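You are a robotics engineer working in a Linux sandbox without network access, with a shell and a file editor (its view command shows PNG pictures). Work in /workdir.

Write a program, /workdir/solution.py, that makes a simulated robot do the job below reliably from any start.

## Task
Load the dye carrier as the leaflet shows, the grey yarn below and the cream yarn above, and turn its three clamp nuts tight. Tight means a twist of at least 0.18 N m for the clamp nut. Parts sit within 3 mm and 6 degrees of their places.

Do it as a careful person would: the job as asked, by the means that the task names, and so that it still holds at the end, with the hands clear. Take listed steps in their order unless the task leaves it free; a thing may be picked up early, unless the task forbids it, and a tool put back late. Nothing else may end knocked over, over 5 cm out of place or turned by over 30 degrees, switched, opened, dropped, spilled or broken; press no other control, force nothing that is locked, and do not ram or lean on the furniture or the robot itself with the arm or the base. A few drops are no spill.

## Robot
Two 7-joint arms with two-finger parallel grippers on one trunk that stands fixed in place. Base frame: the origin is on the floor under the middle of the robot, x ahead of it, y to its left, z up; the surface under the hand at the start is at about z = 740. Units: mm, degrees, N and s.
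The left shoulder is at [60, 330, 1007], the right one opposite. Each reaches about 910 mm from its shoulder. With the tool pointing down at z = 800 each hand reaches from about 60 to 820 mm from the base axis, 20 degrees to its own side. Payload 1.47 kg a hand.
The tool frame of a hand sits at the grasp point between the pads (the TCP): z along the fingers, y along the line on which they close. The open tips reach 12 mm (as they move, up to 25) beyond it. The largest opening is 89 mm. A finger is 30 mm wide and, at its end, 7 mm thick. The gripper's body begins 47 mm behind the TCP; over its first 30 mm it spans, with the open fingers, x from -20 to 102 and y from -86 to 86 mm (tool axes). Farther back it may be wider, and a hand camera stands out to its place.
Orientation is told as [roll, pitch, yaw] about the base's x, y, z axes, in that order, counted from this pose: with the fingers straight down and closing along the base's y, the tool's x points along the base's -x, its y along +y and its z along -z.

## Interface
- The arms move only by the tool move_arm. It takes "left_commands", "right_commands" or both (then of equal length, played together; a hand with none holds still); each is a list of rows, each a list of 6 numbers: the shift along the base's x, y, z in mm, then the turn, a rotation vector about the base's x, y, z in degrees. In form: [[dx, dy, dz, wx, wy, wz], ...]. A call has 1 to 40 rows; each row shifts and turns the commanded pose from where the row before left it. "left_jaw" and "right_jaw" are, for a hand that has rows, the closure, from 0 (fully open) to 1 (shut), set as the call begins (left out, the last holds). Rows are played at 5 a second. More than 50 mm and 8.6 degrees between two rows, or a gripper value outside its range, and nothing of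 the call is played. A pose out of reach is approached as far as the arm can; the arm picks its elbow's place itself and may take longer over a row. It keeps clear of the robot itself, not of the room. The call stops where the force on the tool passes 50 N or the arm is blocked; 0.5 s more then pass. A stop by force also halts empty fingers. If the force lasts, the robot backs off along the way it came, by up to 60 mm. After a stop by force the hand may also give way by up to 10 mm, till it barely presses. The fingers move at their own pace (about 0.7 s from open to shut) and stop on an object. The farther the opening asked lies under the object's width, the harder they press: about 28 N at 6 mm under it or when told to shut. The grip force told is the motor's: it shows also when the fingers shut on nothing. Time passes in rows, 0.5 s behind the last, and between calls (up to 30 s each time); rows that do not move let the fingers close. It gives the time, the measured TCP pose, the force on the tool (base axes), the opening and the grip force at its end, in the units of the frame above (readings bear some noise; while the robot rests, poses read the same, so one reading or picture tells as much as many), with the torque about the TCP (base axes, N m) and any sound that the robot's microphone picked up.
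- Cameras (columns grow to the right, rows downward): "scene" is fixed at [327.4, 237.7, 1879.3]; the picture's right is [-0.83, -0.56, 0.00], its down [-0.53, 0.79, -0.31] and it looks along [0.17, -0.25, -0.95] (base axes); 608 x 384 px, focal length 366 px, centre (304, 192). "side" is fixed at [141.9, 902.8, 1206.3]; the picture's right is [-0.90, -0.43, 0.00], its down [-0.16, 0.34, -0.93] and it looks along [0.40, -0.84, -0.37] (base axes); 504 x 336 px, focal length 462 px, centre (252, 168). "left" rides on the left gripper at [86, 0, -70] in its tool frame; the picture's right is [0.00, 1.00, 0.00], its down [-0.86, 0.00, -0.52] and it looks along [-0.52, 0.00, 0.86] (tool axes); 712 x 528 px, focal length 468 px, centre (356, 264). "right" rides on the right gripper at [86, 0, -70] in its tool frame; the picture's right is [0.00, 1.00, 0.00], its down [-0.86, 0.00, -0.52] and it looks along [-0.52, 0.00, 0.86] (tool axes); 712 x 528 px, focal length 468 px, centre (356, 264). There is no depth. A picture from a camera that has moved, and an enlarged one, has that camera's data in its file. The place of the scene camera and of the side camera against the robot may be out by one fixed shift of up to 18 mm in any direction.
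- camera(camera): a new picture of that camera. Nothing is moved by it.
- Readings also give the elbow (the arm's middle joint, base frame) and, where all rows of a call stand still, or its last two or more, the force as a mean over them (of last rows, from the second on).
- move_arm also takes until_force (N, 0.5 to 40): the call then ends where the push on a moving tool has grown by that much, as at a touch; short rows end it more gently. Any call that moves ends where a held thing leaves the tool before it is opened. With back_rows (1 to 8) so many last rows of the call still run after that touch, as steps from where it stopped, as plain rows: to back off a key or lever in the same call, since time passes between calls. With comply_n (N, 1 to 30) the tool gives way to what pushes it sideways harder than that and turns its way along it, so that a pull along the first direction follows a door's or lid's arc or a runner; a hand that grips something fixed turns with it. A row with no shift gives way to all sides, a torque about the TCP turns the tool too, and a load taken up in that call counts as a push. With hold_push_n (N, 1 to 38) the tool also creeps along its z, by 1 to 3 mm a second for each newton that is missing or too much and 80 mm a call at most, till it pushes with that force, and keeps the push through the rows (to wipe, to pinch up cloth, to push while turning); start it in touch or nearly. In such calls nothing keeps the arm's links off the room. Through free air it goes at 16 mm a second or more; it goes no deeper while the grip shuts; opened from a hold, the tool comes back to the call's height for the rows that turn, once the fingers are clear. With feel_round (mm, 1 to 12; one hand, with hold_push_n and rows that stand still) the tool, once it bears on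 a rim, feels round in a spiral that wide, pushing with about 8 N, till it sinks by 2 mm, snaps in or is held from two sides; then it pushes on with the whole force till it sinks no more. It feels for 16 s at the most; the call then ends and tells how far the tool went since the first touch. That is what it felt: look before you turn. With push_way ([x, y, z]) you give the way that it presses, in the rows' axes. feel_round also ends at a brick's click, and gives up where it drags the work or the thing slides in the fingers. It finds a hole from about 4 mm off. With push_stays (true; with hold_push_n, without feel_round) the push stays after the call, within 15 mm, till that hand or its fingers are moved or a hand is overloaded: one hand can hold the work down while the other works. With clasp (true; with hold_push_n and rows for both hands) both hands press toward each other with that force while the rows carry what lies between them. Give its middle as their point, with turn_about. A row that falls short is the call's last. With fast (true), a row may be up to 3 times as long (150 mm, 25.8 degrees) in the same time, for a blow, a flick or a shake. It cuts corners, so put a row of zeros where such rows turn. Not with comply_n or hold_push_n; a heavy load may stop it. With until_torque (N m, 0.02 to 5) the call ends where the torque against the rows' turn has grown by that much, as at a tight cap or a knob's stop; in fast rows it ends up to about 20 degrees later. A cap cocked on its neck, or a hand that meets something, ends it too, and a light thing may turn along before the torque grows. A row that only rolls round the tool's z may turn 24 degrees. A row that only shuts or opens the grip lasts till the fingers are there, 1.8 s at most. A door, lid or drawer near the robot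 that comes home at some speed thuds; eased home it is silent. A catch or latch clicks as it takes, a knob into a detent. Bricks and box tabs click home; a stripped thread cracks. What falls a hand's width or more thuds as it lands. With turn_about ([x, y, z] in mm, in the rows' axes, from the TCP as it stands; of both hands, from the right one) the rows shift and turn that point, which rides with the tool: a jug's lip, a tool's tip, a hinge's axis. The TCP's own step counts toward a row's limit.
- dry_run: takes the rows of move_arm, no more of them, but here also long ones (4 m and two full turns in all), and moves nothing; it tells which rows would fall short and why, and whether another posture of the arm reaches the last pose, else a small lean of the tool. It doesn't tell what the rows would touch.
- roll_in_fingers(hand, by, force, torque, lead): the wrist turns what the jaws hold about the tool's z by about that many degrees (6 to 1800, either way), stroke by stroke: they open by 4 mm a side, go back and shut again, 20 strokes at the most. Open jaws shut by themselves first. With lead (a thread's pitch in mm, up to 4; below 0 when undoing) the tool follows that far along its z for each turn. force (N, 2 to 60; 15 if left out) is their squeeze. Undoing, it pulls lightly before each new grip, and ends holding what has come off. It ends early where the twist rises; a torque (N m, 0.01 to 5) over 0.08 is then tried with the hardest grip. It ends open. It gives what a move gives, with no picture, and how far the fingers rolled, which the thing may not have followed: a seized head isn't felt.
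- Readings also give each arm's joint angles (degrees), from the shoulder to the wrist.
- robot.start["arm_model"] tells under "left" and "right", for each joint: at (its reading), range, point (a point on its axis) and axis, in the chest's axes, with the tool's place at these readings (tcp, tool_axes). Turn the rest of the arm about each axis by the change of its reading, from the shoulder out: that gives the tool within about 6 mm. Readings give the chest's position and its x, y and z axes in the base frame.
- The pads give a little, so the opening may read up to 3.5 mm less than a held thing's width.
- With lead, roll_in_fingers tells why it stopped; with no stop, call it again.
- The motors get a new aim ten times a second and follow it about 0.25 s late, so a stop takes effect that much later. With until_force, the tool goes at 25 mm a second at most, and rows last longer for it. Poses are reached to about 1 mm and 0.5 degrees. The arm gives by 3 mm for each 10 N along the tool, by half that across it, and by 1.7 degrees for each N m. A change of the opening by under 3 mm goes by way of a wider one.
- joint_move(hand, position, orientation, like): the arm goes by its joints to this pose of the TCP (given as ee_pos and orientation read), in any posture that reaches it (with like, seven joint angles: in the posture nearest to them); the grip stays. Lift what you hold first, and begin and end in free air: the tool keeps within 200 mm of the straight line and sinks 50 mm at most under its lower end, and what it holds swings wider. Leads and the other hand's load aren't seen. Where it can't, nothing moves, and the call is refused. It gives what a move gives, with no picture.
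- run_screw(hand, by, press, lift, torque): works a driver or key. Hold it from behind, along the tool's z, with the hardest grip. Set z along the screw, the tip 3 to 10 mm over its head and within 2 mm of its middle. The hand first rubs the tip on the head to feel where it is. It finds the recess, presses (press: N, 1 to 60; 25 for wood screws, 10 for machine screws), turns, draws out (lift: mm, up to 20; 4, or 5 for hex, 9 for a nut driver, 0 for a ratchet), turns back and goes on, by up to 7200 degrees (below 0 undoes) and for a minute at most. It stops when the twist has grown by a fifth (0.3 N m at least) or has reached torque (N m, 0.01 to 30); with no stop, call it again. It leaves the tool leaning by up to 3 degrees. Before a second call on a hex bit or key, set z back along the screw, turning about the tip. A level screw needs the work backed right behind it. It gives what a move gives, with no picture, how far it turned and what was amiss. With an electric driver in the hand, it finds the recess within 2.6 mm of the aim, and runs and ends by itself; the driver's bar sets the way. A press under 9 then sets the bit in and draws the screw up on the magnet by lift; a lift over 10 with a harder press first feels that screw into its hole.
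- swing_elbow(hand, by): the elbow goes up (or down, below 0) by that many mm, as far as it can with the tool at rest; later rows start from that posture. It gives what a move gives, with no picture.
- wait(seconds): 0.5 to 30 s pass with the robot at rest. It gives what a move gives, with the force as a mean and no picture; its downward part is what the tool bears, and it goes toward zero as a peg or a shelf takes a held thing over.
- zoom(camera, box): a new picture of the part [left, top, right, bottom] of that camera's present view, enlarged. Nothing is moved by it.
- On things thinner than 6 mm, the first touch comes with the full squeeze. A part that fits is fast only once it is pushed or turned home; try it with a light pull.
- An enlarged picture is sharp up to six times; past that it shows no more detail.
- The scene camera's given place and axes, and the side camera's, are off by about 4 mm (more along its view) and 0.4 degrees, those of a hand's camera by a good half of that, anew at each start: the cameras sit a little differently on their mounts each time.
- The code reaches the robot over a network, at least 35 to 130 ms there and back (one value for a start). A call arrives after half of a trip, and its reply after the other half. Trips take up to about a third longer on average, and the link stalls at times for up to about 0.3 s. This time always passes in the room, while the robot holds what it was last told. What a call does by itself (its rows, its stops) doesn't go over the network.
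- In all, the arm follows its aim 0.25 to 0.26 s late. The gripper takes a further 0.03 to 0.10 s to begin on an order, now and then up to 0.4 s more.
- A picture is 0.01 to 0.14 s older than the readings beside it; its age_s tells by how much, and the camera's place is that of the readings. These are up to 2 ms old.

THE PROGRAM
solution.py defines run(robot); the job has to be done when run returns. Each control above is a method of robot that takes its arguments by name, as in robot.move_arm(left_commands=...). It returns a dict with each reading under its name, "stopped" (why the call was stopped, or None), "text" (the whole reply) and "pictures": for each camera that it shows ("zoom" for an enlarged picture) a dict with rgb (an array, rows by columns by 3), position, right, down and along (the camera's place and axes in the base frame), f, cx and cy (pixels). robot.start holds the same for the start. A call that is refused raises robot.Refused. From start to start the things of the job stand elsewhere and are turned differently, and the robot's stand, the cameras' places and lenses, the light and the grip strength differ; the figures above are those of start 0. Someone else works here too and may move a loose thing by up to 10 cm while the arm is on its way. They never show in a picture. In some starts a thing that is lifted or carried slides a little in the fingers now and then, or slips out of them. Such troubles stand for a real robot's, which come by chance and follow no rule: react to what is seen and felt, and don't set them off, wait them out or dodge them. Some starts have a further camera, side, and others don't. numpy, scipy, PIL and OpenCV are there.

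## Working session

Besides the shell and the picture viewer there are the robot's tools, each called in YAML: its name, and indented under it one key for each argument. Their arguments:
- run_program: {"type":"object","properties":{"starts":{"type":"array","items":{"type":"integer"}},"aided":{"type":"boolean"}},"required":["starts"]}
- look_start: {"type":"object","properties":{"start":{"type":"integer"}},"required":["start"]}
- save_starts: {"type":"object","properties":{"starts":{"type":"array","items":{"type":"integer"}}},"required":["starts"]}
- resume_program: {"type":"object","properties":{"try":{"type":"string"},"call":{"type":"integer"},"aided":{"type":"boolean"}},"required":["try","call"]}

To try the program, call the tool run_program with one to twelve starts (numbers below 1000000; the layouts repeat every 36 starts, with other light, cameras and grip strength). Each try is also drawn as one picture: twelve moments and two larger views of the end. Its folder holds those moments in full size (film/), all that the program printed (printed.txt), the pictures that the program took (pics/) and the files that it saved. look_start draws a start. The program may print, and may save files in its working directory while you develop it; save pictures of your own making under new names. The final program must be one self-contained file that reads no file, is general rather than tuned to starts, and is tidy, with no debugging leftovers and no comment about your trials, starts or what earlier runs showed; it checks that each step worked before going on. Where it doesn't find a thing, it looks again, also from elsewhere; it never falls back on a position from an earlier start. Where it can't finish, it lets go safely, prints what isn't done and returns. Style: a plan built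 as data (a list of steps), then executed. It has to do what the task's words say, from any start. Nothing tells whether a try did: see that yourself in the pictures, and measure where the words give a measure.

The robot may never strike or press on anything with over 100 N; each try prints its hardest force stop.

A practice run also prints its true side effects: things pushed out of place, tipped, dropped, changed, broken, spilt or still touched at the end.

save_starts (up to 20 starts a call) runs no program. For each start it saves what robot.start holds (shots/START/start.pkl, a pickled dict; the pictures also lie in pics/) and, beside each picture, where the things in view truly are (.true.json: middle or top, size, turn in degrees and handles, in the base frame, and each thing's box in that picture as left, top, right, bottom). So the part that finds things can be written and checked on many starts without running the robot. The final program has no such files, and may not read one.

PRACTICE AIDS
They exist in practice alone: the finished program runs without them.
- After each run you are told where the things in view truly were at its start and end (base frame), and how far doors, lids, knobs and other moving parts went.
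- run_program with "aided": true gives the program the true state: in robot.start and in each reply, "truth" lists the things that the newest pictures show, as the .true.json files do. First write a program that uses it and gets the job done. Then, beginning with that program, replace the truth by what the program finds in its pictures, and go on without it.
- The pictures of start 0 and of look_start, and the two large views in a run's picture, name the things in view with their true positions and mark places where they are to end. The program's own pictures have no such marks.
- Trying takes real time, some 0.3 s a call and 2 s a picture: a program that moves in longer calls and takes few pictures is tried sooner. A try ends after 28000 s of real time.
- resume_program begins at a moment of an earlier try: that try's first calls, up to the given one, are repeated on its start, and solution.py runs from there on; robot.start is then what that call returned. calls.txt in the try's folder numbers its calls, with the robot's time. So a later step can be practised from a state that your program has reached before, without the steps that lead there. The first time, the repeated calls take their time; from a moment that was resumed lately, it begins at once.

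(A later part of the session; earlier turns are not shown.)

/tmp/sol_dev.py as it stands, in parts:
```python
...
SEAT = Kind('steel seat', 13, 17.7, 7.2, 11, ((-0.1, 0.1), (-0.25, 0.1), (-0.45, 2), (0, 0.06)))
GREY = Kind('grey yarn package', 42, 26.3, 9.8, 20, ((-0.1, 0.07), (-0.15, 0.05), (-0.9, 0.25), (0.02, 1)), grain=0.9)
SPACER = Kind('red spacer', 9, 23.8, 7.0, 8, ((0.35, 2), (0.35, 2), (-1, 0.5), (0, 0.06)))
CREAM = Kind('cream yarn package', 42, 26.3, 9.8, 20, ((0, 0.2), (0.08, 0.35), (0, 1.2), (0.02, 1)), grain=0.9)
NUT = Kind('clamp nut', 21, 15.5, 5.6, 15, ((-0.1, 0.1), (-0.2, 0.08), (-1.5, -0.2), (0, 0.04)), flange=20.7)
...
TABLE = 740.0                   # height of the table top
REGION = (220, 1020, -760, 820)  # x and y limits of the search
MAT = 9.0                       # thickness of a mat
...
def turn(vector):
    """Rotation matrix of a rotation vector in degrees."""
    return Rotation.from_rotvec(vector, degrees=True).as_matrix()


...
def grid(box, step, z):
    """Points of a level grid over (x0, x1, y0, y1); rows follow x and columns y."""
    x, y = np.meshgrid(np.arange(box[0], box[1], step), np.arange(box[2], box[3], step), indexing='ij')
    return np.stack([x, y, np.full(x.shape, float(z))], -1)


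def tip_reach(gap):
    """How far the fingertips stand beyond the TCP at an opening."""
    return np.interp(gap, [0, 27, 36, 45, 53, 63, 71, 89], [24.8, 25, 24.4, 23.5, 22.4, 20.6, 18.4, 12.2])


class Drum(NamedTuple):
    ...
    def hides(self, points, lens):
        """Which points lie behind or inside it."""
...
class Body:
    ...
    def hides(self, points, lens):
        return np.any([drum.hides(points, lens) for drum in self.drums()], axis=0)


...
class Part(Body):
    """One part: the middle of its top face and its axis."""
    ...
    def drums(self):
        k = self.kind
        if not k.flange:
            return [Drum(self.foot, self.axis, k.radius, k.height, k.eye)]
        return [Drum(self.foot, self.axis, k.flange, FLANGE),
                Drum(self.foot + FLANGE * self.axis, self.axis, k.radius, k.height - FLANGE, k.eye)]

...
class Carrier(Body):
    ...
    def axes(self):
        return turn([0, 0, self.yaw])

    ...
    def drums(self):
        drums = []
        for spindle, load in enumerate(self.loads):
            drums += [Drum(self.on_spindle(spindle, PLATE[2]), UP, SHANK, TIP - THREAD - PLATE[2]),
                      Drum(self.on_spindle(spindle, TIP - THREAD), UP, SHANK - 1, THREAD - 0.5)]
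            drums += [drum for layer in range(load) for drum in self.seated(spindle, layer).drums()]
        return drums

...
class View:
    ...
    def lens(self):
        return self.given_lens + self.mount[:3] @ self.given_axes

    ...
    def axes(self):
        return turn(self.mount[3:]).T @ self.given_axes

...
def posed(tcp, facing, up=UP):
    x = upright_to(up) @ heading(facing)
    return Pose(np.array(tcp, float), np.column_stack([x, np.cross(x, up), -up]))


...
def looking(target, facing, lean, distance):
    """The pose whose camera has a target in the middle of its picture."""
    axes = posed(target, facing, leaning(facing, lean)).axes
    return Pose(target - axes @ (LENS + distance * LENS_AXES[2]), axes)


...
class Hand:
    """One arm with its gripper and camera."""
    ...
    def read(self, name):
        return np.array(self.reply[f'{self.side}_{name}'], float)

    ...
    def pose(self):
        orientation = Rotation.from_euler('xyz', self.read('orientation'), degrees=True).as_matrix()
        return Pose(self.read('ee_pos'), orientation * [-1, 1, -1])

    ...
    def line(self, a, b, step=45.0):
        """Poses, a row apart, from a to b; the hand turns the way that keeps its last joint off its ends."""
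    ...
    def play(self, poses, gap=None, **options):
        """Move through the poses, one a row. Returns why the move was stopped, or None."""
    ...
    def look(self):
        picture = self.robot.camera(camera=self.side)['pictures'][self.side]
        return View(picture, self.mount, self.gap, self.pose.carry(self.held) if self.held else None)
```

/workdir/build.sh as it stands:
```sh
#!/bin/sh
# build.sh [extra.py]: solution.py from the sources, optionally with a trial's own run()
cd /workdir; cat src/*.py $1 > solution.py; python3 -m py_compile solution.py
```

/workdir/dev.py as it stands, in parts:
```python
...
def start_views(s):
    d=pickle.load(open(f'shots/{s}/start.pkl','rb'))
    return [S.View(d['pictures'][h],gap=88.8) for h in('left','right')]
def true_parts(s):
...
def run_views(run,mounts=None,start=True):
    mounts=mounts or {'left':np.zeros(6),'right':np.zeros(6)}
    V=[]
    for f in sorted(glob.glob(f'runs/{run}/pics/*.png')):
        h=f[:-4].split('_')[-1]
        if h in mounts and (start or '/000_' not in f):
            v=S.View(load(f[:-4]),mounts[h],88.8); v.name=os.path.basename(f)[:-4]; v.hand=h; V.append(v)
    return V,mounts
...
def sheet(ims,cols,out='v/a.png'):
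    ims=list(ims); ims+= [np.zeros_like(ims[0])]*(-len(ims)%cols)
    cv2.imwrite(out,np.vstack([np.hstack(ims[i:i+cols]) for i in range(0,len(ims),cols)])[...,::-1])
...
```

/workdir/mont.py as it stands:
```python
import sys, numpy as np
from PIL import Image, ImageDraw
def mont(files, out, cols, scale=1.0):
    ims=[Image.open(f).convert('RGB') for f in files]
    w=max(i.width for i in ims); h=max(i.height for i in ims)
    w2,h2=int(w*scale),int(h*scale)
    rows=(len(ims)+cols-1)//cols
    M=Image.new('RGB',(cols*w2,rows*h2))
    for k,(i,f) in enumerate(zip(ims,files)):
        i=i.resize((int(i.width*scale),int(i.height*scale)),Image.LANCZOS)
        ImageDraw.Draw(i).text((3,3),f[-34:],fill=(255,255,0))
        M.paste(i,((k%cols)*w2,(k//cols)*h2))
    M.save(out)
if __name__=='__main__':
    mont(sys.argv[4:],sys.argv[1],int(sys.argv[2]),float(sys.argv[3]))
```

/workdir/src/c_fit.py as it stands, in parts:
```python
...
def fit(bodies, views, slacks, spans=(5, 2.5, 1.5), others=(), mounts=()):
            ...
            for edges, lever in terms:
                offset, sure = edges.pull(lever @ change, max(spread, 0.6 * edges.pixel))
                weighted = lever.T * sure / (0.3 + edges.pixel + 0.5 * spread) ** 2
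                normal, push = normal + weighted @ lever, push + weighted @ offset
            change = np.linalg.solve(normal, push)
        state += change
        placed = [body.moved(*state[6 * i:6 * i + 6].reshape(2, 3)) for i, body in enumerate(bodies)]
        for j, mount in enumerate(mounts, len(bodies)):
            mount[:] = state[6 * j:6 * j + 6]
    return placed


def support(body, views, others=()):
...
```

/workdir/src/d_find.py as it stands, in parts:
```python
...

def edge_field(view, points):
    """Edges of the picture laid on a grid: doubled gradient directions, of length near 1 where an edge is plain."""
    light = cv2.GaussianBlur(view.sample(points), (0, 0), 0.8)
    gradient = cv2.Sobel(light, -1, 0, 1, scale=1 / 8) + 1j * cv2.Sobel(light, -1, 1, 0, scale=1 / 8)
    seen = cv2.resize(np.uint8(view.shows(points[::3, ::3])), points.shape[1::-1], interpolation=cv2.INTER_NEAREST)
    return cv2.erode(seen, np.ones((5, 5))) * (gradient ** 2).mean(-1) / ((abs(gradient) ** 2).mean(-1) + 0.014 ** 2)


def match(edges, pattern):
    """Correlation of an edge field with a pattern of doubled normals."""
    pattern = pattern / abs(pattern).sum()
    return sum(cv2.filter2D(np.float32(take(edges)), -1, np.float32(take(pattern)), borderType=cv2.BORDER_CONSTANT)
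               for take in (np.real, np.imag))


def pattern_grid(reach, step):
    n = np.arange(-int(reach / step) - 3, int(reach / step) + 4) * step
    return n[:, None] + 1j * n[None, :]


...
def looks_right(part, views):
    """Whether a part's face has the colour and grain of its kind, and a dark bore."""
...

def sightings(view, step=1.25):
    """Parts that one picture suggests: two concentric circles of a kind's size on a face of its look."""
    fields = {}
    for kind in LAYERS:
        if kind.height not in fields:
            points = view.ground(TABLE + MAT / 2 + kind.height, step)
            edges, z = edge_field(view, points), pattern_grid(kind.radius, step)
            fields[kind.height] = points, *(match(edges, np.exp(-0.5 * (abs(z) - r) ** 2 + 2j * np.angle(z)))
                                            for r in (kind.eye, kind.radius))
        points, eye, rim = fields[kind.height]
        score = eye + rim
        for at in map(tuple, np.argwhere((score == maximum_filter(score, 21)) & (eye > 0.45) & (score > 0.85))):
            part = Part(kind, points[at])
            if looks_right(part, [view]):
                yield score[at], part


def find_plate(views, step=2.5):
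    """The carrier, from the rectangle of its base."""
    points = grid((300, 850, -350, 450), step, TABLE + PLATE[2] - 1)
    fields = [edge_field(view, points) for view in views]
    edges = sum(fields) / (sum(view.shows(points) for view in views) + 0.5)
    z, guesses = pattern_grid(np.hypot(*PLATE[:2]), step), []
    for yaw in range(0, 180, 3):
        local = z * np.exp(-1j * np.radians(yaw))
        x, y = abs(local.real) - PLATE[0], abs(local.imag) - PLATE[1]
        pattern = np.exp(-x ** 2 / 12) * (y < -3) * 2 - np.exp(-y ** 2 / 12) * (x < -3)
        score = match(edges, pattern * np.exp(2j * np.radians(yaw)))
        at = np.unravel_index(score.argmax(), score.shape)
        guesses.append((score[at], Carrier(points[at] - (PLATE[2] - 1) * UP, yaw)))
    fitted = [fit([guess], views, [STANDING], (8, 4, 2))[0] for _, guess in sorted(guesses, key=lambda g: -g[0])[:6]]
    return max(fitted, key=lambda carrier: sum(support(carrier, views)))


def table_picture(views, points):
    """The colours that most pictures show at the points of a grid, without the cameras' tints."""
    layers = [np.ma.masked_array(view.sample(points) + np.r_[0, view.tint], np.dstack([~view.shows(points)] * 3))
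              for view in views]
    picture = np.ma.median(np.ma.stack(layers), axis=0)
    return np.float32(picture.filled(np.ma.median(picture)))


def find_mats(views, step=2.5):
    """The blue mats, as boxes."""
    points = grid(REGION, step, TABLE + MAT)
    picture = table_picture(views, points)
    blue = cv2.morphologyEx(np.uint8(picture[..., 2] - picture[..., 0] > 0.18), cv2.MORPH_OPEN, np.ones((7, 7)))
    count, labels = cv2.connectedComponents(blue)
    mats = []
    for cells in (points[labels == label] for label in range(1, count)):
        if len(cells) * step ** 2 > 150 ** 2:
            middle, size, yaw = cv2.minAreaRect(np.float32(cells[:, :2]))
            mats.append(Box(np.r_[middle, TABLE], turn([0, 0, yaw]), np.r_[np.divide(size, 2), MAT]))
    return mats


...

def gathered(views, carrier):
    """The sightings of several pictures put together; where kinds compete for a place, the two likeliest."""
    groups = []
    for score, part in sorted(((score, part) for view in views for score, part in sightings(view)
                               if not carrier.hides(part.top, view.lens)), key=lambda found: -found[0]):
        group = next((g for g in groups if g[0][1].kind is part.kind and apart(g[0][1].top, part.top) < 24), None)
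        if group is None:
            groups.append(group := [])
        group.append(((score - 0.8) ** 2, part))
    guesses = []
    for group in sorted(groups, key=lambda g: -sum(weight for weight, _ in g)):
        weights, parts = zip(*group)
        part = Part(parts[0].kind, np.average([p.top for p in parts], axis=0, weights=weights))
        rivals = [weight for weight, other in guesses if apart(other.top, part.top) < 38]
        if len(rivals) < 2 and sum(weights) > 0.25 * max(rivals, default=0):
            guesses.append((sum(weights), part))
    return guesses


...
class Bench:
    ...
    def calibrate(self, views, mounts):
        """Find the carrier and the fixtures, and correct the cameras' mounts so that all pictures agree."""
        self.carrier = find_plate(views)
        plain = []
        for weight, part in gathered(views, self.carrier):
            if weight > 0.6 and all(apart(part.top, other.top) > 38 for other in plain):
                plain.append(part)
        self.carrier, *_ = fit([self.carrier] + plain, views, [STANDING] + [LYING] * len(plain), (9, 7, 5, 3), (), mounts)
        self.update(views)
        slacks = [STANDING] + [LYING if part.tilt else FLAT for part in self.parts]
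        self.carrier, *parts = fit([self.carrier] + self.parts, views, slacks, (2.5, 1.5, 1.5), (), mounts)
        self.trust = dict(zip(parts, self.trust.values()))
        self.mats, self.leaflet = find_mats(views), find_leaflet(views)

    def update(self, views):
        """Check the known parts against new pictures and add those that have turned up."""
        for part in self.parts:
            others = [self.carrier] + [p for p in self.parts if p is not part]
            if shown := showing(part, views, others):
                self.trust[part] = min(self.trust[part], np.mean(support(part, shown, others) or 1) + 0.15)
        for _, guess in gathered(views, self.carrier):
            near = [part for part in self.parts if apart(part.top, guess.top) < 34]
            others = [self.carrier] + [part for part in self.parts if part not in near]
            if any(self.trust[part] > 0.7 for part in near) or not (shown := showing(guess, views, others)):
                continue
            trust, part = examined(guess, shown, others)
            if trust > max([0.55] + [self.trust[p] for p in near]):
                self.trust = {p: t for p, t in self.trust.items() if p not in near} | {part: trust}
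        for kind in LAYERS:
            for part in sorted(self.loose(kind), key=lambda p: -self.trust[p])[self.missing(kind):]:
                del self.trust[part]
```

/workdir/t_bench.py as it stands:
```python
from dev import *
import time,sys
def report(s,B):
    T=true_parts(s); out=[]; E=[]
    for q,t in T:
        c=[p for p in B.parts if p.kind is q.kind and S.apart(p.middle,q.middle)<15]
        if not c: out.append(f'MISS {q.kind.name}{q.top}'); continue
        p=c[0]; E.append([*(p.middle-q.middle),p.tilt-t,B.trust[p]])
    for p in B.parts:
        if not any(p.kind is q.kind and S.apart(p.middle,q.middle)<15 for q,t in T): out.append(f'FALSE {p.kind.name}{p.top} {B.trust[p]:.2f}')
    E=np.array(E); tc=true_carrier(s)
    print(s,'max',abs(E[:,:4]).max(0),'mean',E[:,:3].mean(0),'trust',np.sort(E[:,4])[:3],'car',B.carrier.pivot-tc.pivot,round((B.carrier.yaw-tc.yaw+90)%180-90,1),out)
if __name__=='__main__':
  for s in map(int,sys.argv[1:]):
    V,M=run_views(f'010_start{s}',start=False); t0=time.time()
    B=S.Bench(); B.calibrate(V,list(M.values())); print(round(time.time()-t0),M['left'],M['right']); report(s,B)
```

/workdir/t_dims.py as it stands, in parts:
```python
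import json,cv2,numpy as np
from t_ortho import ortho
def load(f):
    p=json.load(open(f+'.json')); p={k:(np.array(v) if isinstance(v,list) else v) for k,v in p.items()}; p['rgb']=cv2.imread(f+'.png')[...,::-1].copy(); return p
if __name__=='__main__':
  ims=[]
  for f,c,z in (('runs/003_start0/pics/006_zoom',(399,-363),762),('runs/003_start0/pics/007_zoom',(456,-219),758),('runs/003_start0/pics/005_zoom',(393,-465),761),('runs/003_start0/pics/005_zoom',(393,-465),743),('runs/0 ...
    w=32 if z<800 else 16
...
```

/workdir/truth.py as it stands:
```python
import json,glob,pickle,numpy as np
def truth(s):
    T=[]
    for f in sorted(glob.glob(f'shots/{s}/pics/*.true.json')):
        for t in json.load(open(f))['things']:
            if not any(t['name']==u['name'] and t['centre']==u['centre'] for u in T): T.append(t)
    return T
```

```bash
cd /workdir && cat > src/b_view.py <<'E'


# ---------------------------------------------------------------- pictures

LENS = np.array([85.6, 0.0, -70.0])     # a hand camera's nominal place and axes in the tool frame
LENS_AXES = np.array([[0, 1, 0], [-0.8565, 0, -0.5162], [-0.5162, 0, 0.8565]])


class View:
    """A hand camera's picture. `mount` is the camera's true shift and turn, in its own axes."""

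    def __init__(self, picture, mount, gap, held=None):
        self.light = np.log(picture['rgb'].astype(np.float32) + 12)
        self.size = np.array(self.light.shape[1::-1])
        self.f, self.centre = picture['f'], np.array([picture['cx'], picture['cy']]) - 0.5
        self.given_lens = np.array(picture['position'], float)
        self.given_axes = np.array([picture['right'], picture['down'], picture['along']], float)
        self.mount, self.gap, self.held = mount, gap, held
        self.refresh()
        tints = self.light[:330:4, ::4, :1] - self.light[:330:4, ::4, 1:]
        self.tint = np.median(np.vstack([tints[abs(tints[..., 1] - 0.15) < 0.25], [[0.03, 0.15]]]), axis=0)

    def refresh(self):
        """Work out the camera's place, and what the fingers cover, from the mount."""
        self.lens = self.given_lens + self.mount[:3] @ self.given_axes
        self.axes = turn(self.mount[3:]).T @ self.given_axes
        matrix = np.vstack([self.f * self.axes[:2] + self.centre[:, None] * self.axes[2], self.axes[2]])
        self.matrix = np.column_stack([matrix, -matrix @ self.lens])
        self.tool_axes = self.given_axes.T @ LENS_AXES
        self.tcp = self.given_lens - self.tool_axes @ LENS
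        self.free = np.zeros(self.light.shape[:2], np.uint8)
        self.free[4:-4, 4:-4] = 2
        for side, (thick, end) in product((-1, 1), ((10, 1.5), (18, -12), (34, -30))):
            corners = np.array(list(product((-17, 17), side * (self.gap / 2 + np.array([-0.7, thick])),
                                            (-55, tip_reach(self.gap) + end))))
            hull = cv2.convexHull(np.int32(self.project(self.tcp + corners @ self.tool_axes.T)))
            self.free -= cv2.fillConvexPoly(np.zeros_like(self.free), hull, 1) * (self.free == 2)

    def project(self, points):
        return cv2.perspectiveTransform(points.reshape(-1, 1, 3), self.matrix).reshape(*points.shape[:-1], 2)

    def at_height(self, pixels, z):
        """Where the lines of sight through pixels meet a height."""
        way = (pixels - self.centre) / self.f @ self.axes[:2] + self.axes[2]
        return self.lens + way * ((z - self.lens[2]) / np.minimum(way[..., 2:], -0.5))

    def ground(self, z, step):
        """A level grid over the part of the table that is in view and not too aslant."""
        corners = self.at_height(np.array(list(product((0, 1), (0, 1)))) * self.size, z)[:, :2]
        reach = 1.1 * (self.lens[2] - z)
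        low = np.max([corners.min(0), self.lens[:2] - reach, REGION[::2]], axis=0)
        high = np.maximum(np.min([corners.max(0), self.lens[:2] + reach, REGION[1::2]], axis=0), low + 70)
        return grid((low[0], high[0], low[1], high[1]), step, z)

    def shows(self, points):
        """Which points are in the picture, and not behind the fingers or what they hold."""
        pixel = np.clip(self.project(points), 0, self.size - 1).astype(int)
        between = abs((points - self.tcp) @ self.tool_axes[:, 1]) < self.gap / 2 - 1.5
        seen = (self.free[pixel[..., 1], pixel[..., 0]] + between > 1) & ((points - self.lens) @ self.axes[2] > 20)
        for drum in self.held.drums() if self.held else ():
            seen &= ~drum._replace(radius=drum.radius + 3).hides(points, self.lens)
        return seen

    def sample(self, points):
        """Log colours at a two-dimensional array of points."""
        return cv2.remap(self.light, np.float32(self.project(points)), None, cv2.INTER_LINEAR,
                         borderMode=cv2.BORDER_REPLICATE)
E
python3 - <<'E'
s=open('src/c_fit.py').read()
s=s.replace('''            mount[:] = state[6 * j:6 * j + 6]
''','''            mount[:] = state[6 * j:6 * j + 6]
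        for view in views if mounts else ():
            view.refresh()
''')
open('src/c_fit.py','w').write(s)
s=open('src/d_find.py').read()
a=s.index("def edge_field"); b=s.index("def match")
s=s[:a]+'''def edge_field(view, points):
    """Edges of the picture laid on a grid: doubled gradient directions, of length near 1 where an edge is plain."""
    light = cv2.GaussianBlur(view.sample(points), (0, 0), 0.7)
    x, y = cv2.Sobel(light, -1, 0, 1, scale=1 / 8), cv2.Sobel(light, -1, 1, 0, scale=1 / 8)
    xx, yy, xy = (cv2.transform(a * b, np.ones((1, 3))) for a, b in ((x, x), (y, y), (x, y)))
    seen = cv2.resize(np.uint8(view.shows(points[::3, ::3])), points.shape[1::-1], interpolation=cv2.INTER_NEAREST)
    return cv2.erode(seen, np.ones((5, 5))) / (xx + yy + 0.027 ** 2) * (xx - yy + 2j * xy)


'''+s[b:]
a=s.index("def sightings"); b=s.index("def find_plate")
s=s[:a]+'''def sightings(view, step=1.5):
    """Parts that one picture suggests: two concentric circles of a kind's size on a face of its look."""
    found = []
    for kinds in ((SPACER, SEAT, NUT), (GREY, CREAM)):
        points = view.ground(TABLE + MAT / 2 + np.mean([kind.height for kind in kinds]), step)
        edges, rings = edge_field(view, points), {}
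        for radius in {r for kind in kinds for r in (kind.eye, kind.radius)}:
            z = pattern_grid(radius, step)
            rings[radius] = match(edges, np.exp(-0.45 * (abs(z) - radius) ** 2 + 2j * np.angle(z)))
        for kind in kinds:
            score = rings[kind.eye] + rings[kind.radius]
            peaks = (score == cv2.dilate(score, np.ones((17, 17)))) & (rings[kind.eye] > 0.45) & (score > 0.85)
            for point, value in zip(points[peaks], score[peaks]):
                part = Part(kind, view.at_height(view.project(point), TABLE + MAT / 2 + kind.height))
                if looks_right(part, [view]):
                    found.append((value, part))
    return found


'''+s[b:]
a=s.index("def table_picture"); b=s.index("def find_mats")
s=s[:a]+'''def table_picture(views, points):
    """The colours that most pictures show at the points of a grid, without the cameras' tints."""
    seen = np.array([view.shows(points) for view in views])
    layers = np.array([view.sample(points) + np.float32([0, *view.tint]) for view in views])
    layers = np.sort(np.where(seen[..., None], layers, np.inf), axis=0)
    picture = np.take_along_axis(layers, (seen.sum(0) // 2)[None, ..., None], 0)[0]
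    return np.where(np.isinf(picture), np.median(picture[seen.any(0)]), picture)


'''+s[b:]
s=s.replace('''def gathered(views, carrier):
    """The sightings of several pictures put together; where kinds compete for a place, the two likeliest."""
    groups = []
    for score, part in sorted(((score, part) for view in views for score, part in sightings(view)
                               if not carrier.hides(part.top, view.lens)), key=lambda found: -found[0]):
''','''def gathered(views, carrier):
    """The sightings of several pictures put together; where kinds compete for a place, the two likeliest."""
    groups = []
    for score, part in sorted(((score, part) for view in views for score, part in sightings(view)
                               if not carrier.hides(part.top, view.lens)), key=lambda found: -found[0]):
''')
s=s.replace('''        plain = []
        for weight, part in gathered(views, self.carrier):''','''        guesses, plain = gathered(views, self.carrier), []
        for weight, part in guesses:''')
s=s.replace("        self.update(views)\n","        self.update(views, guesses)\n")
s=s.replace("def update(self, views):","def update(self, views, guesses=None):").replace("for _, guess in gathered(views, self.carrier):","for _, guess in guesses or gathered(views, self.carrier):")
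open('src/d_find.py','w').write(s)
s=open('dev.py').read()
s=s.replace("S.View(d['pictures'][h],gap=88.8)","S.View(d['pictures'][h],np.zeros(6),88.8)")
open('dev.py','w').write(s)
E
export OMP_NUM_THREADS=1; python3 t_bench.py 0 2 15 > v/o1.txt 2>&1 & python3 t_bench.py 16 24 33 > v/o2.txt 2>&1; wait; cat v/o1.txt v/o2.txt
```

```text
25 [-3.44  1.42  5.25  0.03  0.27  0.  ] [ 0.06 -4.18  2.78  0.19  0.2  -0.13]
0 max [1.33 1.39 2.51 3.3 ] mean [ 0.3  -0.81  0.79] trust [0.66 0.7  0.76] car [ 0.68 -0.79 -0.65] 0.2 []
25 [-1.08  3.88  3.93  0.45  0.05 -0.01] [ 1.66 -2.42  1.82 -0.19 -0.1   0.04]
2 max [ 0.7   5.21  4.35 12.3 ] mean [-0.13  0.55 -0.1 ] trust [0.7  0.78 0.79] car [ 0.2   0.09 -0.64] 0.2 ['MISS grey yarn package[649. 563. 782.]']
24 [-1.44  1.06  1.85 -0.11  0.21 -0.2 ] [ 0.65  0.88 -1.62 -0.06 -0.12  0.07]
15 max [1.24 1.05 1.64 2.  ] mean [0.53 0.01 1.  ] trust [0.72 0.79 0.79] car [ 0.77 -0.12 -0.32] -0.2 []
25 [ 1.05  1.55  1.28  0.15 -0.16  0.18] [ 1.11 -2.11  1.52  0.16  0.11 -0.23]
16 max [1.01 3.08 5.72 0.  ] mean [-0.25  0.45 -0.87] trust [0.74 0.78 0.82] car [-0.18  0.21 -1.91] 0.5 ['MISS grey yarn package[629. 639. 782.]']
25 [-0.2  -0.3  -0.83  0.04 -0.06  0.17] [-2.68 -2.61 -0.42 -0.15 -0.12  0.18]
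24 max [1.01 1.36 1.32 0.9 ] mean [ 0.25 -0.82 -0.58] trust [0.69 0.7  0.72] car [-0.51 -0.43 -1.83] -0.1 []
25 [-2.34 -0.26  0.56 -0.03 -0.11 -0.07] [-2.31  1.06  6.91  0.05  0.19  0.03]
33 max [1.47 1.02 2.09 1.2 ] mean [ 0.41 -0.52 -0.4 ] trust [0.65 0.7  0.71] car [ 0.06 -0.15 -1.23] 0.3 []
```

```bash
cd /workdir && cat > x_grip.py <<'E'

def run(robot):
    L,R=[Hand(robot,s) for s in ('left','right')]
    def go(h,p,gap=None):
        st=h.play(h.line(h.aim,p)+[p,p],gap=gap)
        print(h.side[0],h.pose.tcp.round(1),'el',h.read('elbow').round(),st)
    for h in (R,L):
        print('before',h.read('elbow'),h.read('joint angles'))
        h.reply=robot.swing_elbow(hand=h.side,by=300)
        print('after',h.read('elbow'),h.read('joint angles'),h.reply['time_s'],h.reply['text'][:200])
    go(R,posed((480,-200,960),0))
    go(L,posed((420,330,1100),0))
    go(L,looking(np.array([500,-200,1090.]),90,-59,480)); L.look()
    go(R,posed((480,-200,960),90))
    for g in (88.8,60,40):
        R.play([R.aim]*6,gap=g); print(R.gap); L.look()
    R.reply=robot.swing_elbow(hand='right',by=300); print(R.read('elbow'),R.reply['time_s'],R.reply['text'][:200])
    R.reply=robot.swing_elbow(hand='right',by=300); print(R.read('elbow'),R.reply['time_s'],R.reply['text'][:200])
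E
./build.sh x_grip.py
```

```text
(no output)
```

run_program:
  starts: [16]

```text
start 16: the program ran to its end; ended at 31 s after 15 calls; force stops 0; side effects: none; picture: runs/011_start16/film.png
truly, at the start (base frame, mm): dye carrier middle [561.0, 158.0, 809.0], turned 11.0 degrees; grey yarn package middle [461.0, 650.0, 761.0], turned -35.0 degrees; grey yarn package middle [629.0, 639.0, 761.0], turned -107.0 degrees; grey yarn package middle [421.0, 305.0, 761.0], turned 138.0 degrees; cream yarn package middle [592.0, 282.0, 761.0], turned -13.0 degrees; cream yarn package middle [673.0, 307.0, 761.0], turned -172.0 degrees; cream yarn package middle [550.0, 513.0, 770.0], turned -31.0 degrees; steel seat middle [715.0, -113.0, 746.0], turned 9.0 degrees; red spacer middle [547.0, -152.0, 753.0], turned 23.0 degrees; steel seat middle [552.0, 41.0, 746.0], turned -54.0 degrees; red spacer middle [405.0, 13.0, 744.0], turned 48.0 degrees; steel seat middle [548.0, -406.0, 746.0], turned 59.0 degrees; red spacer middle [649.0, -360.0, 744.0], turned -5.0 degrees; clamp nut middle [652.0, 28.0, 750.0], turned 152.0 degrees; clamp nut middle [736.0, 53.0, 750.0], turned -85.0 degrees; clamp nut middle [654.0, -296.0, 759.0], turned 93.0 degrees
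truly, at the end (base frame, mm): dye carrier middle [561.0, 158.0, 809.0], turned 11.0 degrees; grey yarn package middle [461.0, 650.0, 761.0], turned -35.0 degrees; grey yarn package middle [629.0, 639.0, 761.0], turned -107.0 degrees; grey yarn package middle [421.0, 305.0, 761.0], turned 138.0 degrees; cream yarn package middle [592.0, 282.0, 761.0], turned -13.0 degrees; cream yarn package middle [673.0, 307.0, 761.0], turned -172.0 degrees; cream yarn package middle [550.0, 513.0, 770.0], turned -31.0 degrees; steel seat middle [715.0, -113.0, 746.0], turned 9.0 degrees; red spacer middle [547.0, -152.0, 753.0], turned 23.0 degrees; steel seat middle [552.0, 41.0, 746.0], turned -54.0 degrees; red spacer middle [405.0, 13.0, 744.0], turned 48.0 degrees; steel seat middle [548.0, -406.0, 746.0], turned 59.0 degrees; red spacer middle [649.0, -360.0, 744.0], turned -5.0 degrees; clamp nut middle [652.0, 28.0, 750.0], turned 152.0 degrees; clamp nut middle [736.0, 53.0, 750.0], turned -85.0 degrees; clamp nut middle [654.0, -296.0, 759.0], turned 93.0 degrees
before [  92.7 -411.5 1289.6] [  85.7  -21.8  -50.4  112.4  -16.9   82.2 -140.2]
after [  82.  -392.5 1298.5] [  76.3  -18.4  -43.6  112.6  -12.8   81.  -143.8] 1.1 time_s: 1.1
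left_ee_pos: [397.2, 237.3, 1060.3]
left_orientation: [0.0, 0.0, 0.1]
left_ft_force: [-0.3, 0.0, -0.7]
left_torque: [-0.03, -0.02, -0.01]
left_finger_gap: 88.6
left_gripper_force: 0.0
left
before [   6.1  405.6 1290. ] [  42.4  -27.4  -21.3  125.6   -9.7   80.3 -155. ]
after [   6.1  405.6 1290. ] [  42.4  -27.4  -21.3  125.7   -9.7   80.3 -154.9] 2.0 time_s: 2.0
left_ee_pos: [397.1, 237.3, 1060.3]
left_orientation: [0.0, 0.0, 0.1]
left_ft_force: [-0.5, 0.2, 0.6]
left_torque: [-0.01, 0.03, 0.0]
left_finger_gap: 88.6
left_gripper_force: 0.0
left_joi
r [ 481.  -200.3  959.8] el [  93. -333. 1300.] None
l [ 421.1  331.5 1101.4] el [  -4.  339. 1298.] None
l [ 501.3  177.5 1127. ] el [  84.  335. 1304.] None
r [ 480.6 -200.1  959.7] el [  91. -342. 1302.] None
89.1
59.8
40.1
[  90.9 -341.8 1301.9] 30.4 time_s: 30.4
left_ee_pos: [501.2, 177.6, 1127.0]
left_orientation: [0.1, -58.9, -90.1]
left_ft_force: [-0.3, 0.4, -0.3]
left_torque: [0.0, -0.02, 0.0]
left_finger_gap: 88.6
left_gripper_force: 0.1
lef
[  90.9 -341.8 1301.9] 31.3 time_s: 31.3
left_ee_pos: [501.2, 177.6, 1127.0]
left_orientation: [0.1, -58.9, -90.1]
left_ft_force: [-0.5, 0.2, 1.2]
left_torque: [0.01, 0.01, 0.01]
left_finger_gap: 88.6
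left_gripper_force: 0.0
lef
```

```bash
cd /workdir && sed -n 1,3p runs/011_start16/calls.txt | cut -c1-300; cat > t_grip.py <<'E'
from dev import *
V,M=run_views('011_start16',{'left':np.array([1.05,1.55,1.28,.15,-.16,.18])},start=False)
ims=[]
for v in V:
    a,b=np.meshgrid(np.arange(330,-40,-.5),np.arange(130,-90,-.5),indexing='ij')
    P=np.stack([480.7+b,np.full(a.shape,-200.2),959.7+a],-1)
    im=np.clip((np.clip(np.exp(v.sample(P))-12,0,255)/255)**.6*255,0,255).astype('u1').copy()
    for k in range(-40,330,20): cv2.line(im,(0,(330-k)*2),(8,(330-k)*2),(0,255,0)); cv2.line(im,(256,(330-k)*2),(264,(330-k)*2),(0,255,0)); cv2.putText(im,str(k),(10,(330-k)*2+4),0,.35,(255,255,0))
    for k in range(-80,130,20): cv2.line(im,((130-k)*2,0),((130-k)*2,740),(0,120,0),1); cv2.putText(im,str(k),((130-k)*2-8,735),0,.35,(255,255,0))
    ims.append(im)
sheet(ims,4)
E
python3 t_grip.py
```

```text
1 1.1 s swing_elbow
2 2.0 s swing_elbow
3 8.1 s move_arm
```

View /workdir/v/a.png

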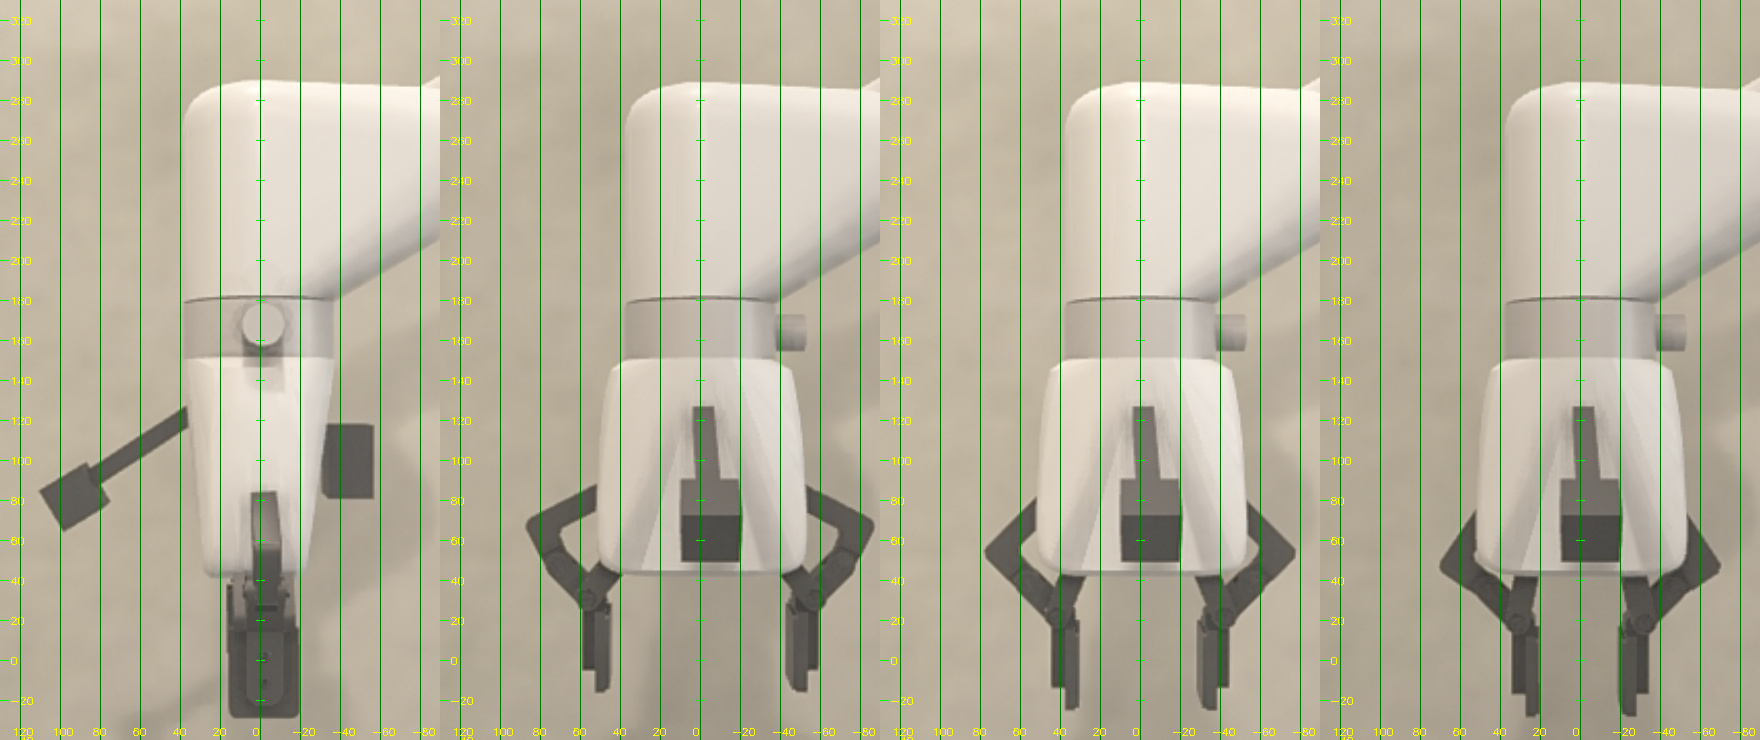

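```bash
cd /workdir && ls runs/011_start16/film | head -20; python3 mont.py v/a.png 2 1.3 runs/011_start16/pics/000_scene.png runs/010_start0/pics/000_scene.png runs/010_start0/pics/000_side.png $(ls runs/011_start16/pics/*_left.png | sed -n 2p); python3 - <<'E'
import pickle,numpy as np
d=pickle.load(open('shots/16/start.pkl','rb'))
print(d['arm_model']['right']['range'])
E
```

```text
00_0s.png
01_8s.png
02_8s.png
03_14s.png
04_14s.png
05_19s.png
06_19s.png
07_25s.png
08_25s.png
09_30s.png
10_30s.png
11_31s.png
[[-175.0, 175.0], [-116.0, 118.0], [-175.0, 175.0], [-3.0, 181.0], [-175.0, 175.0], [-95.0, 178.0], [-175.0, 175.0]]
```

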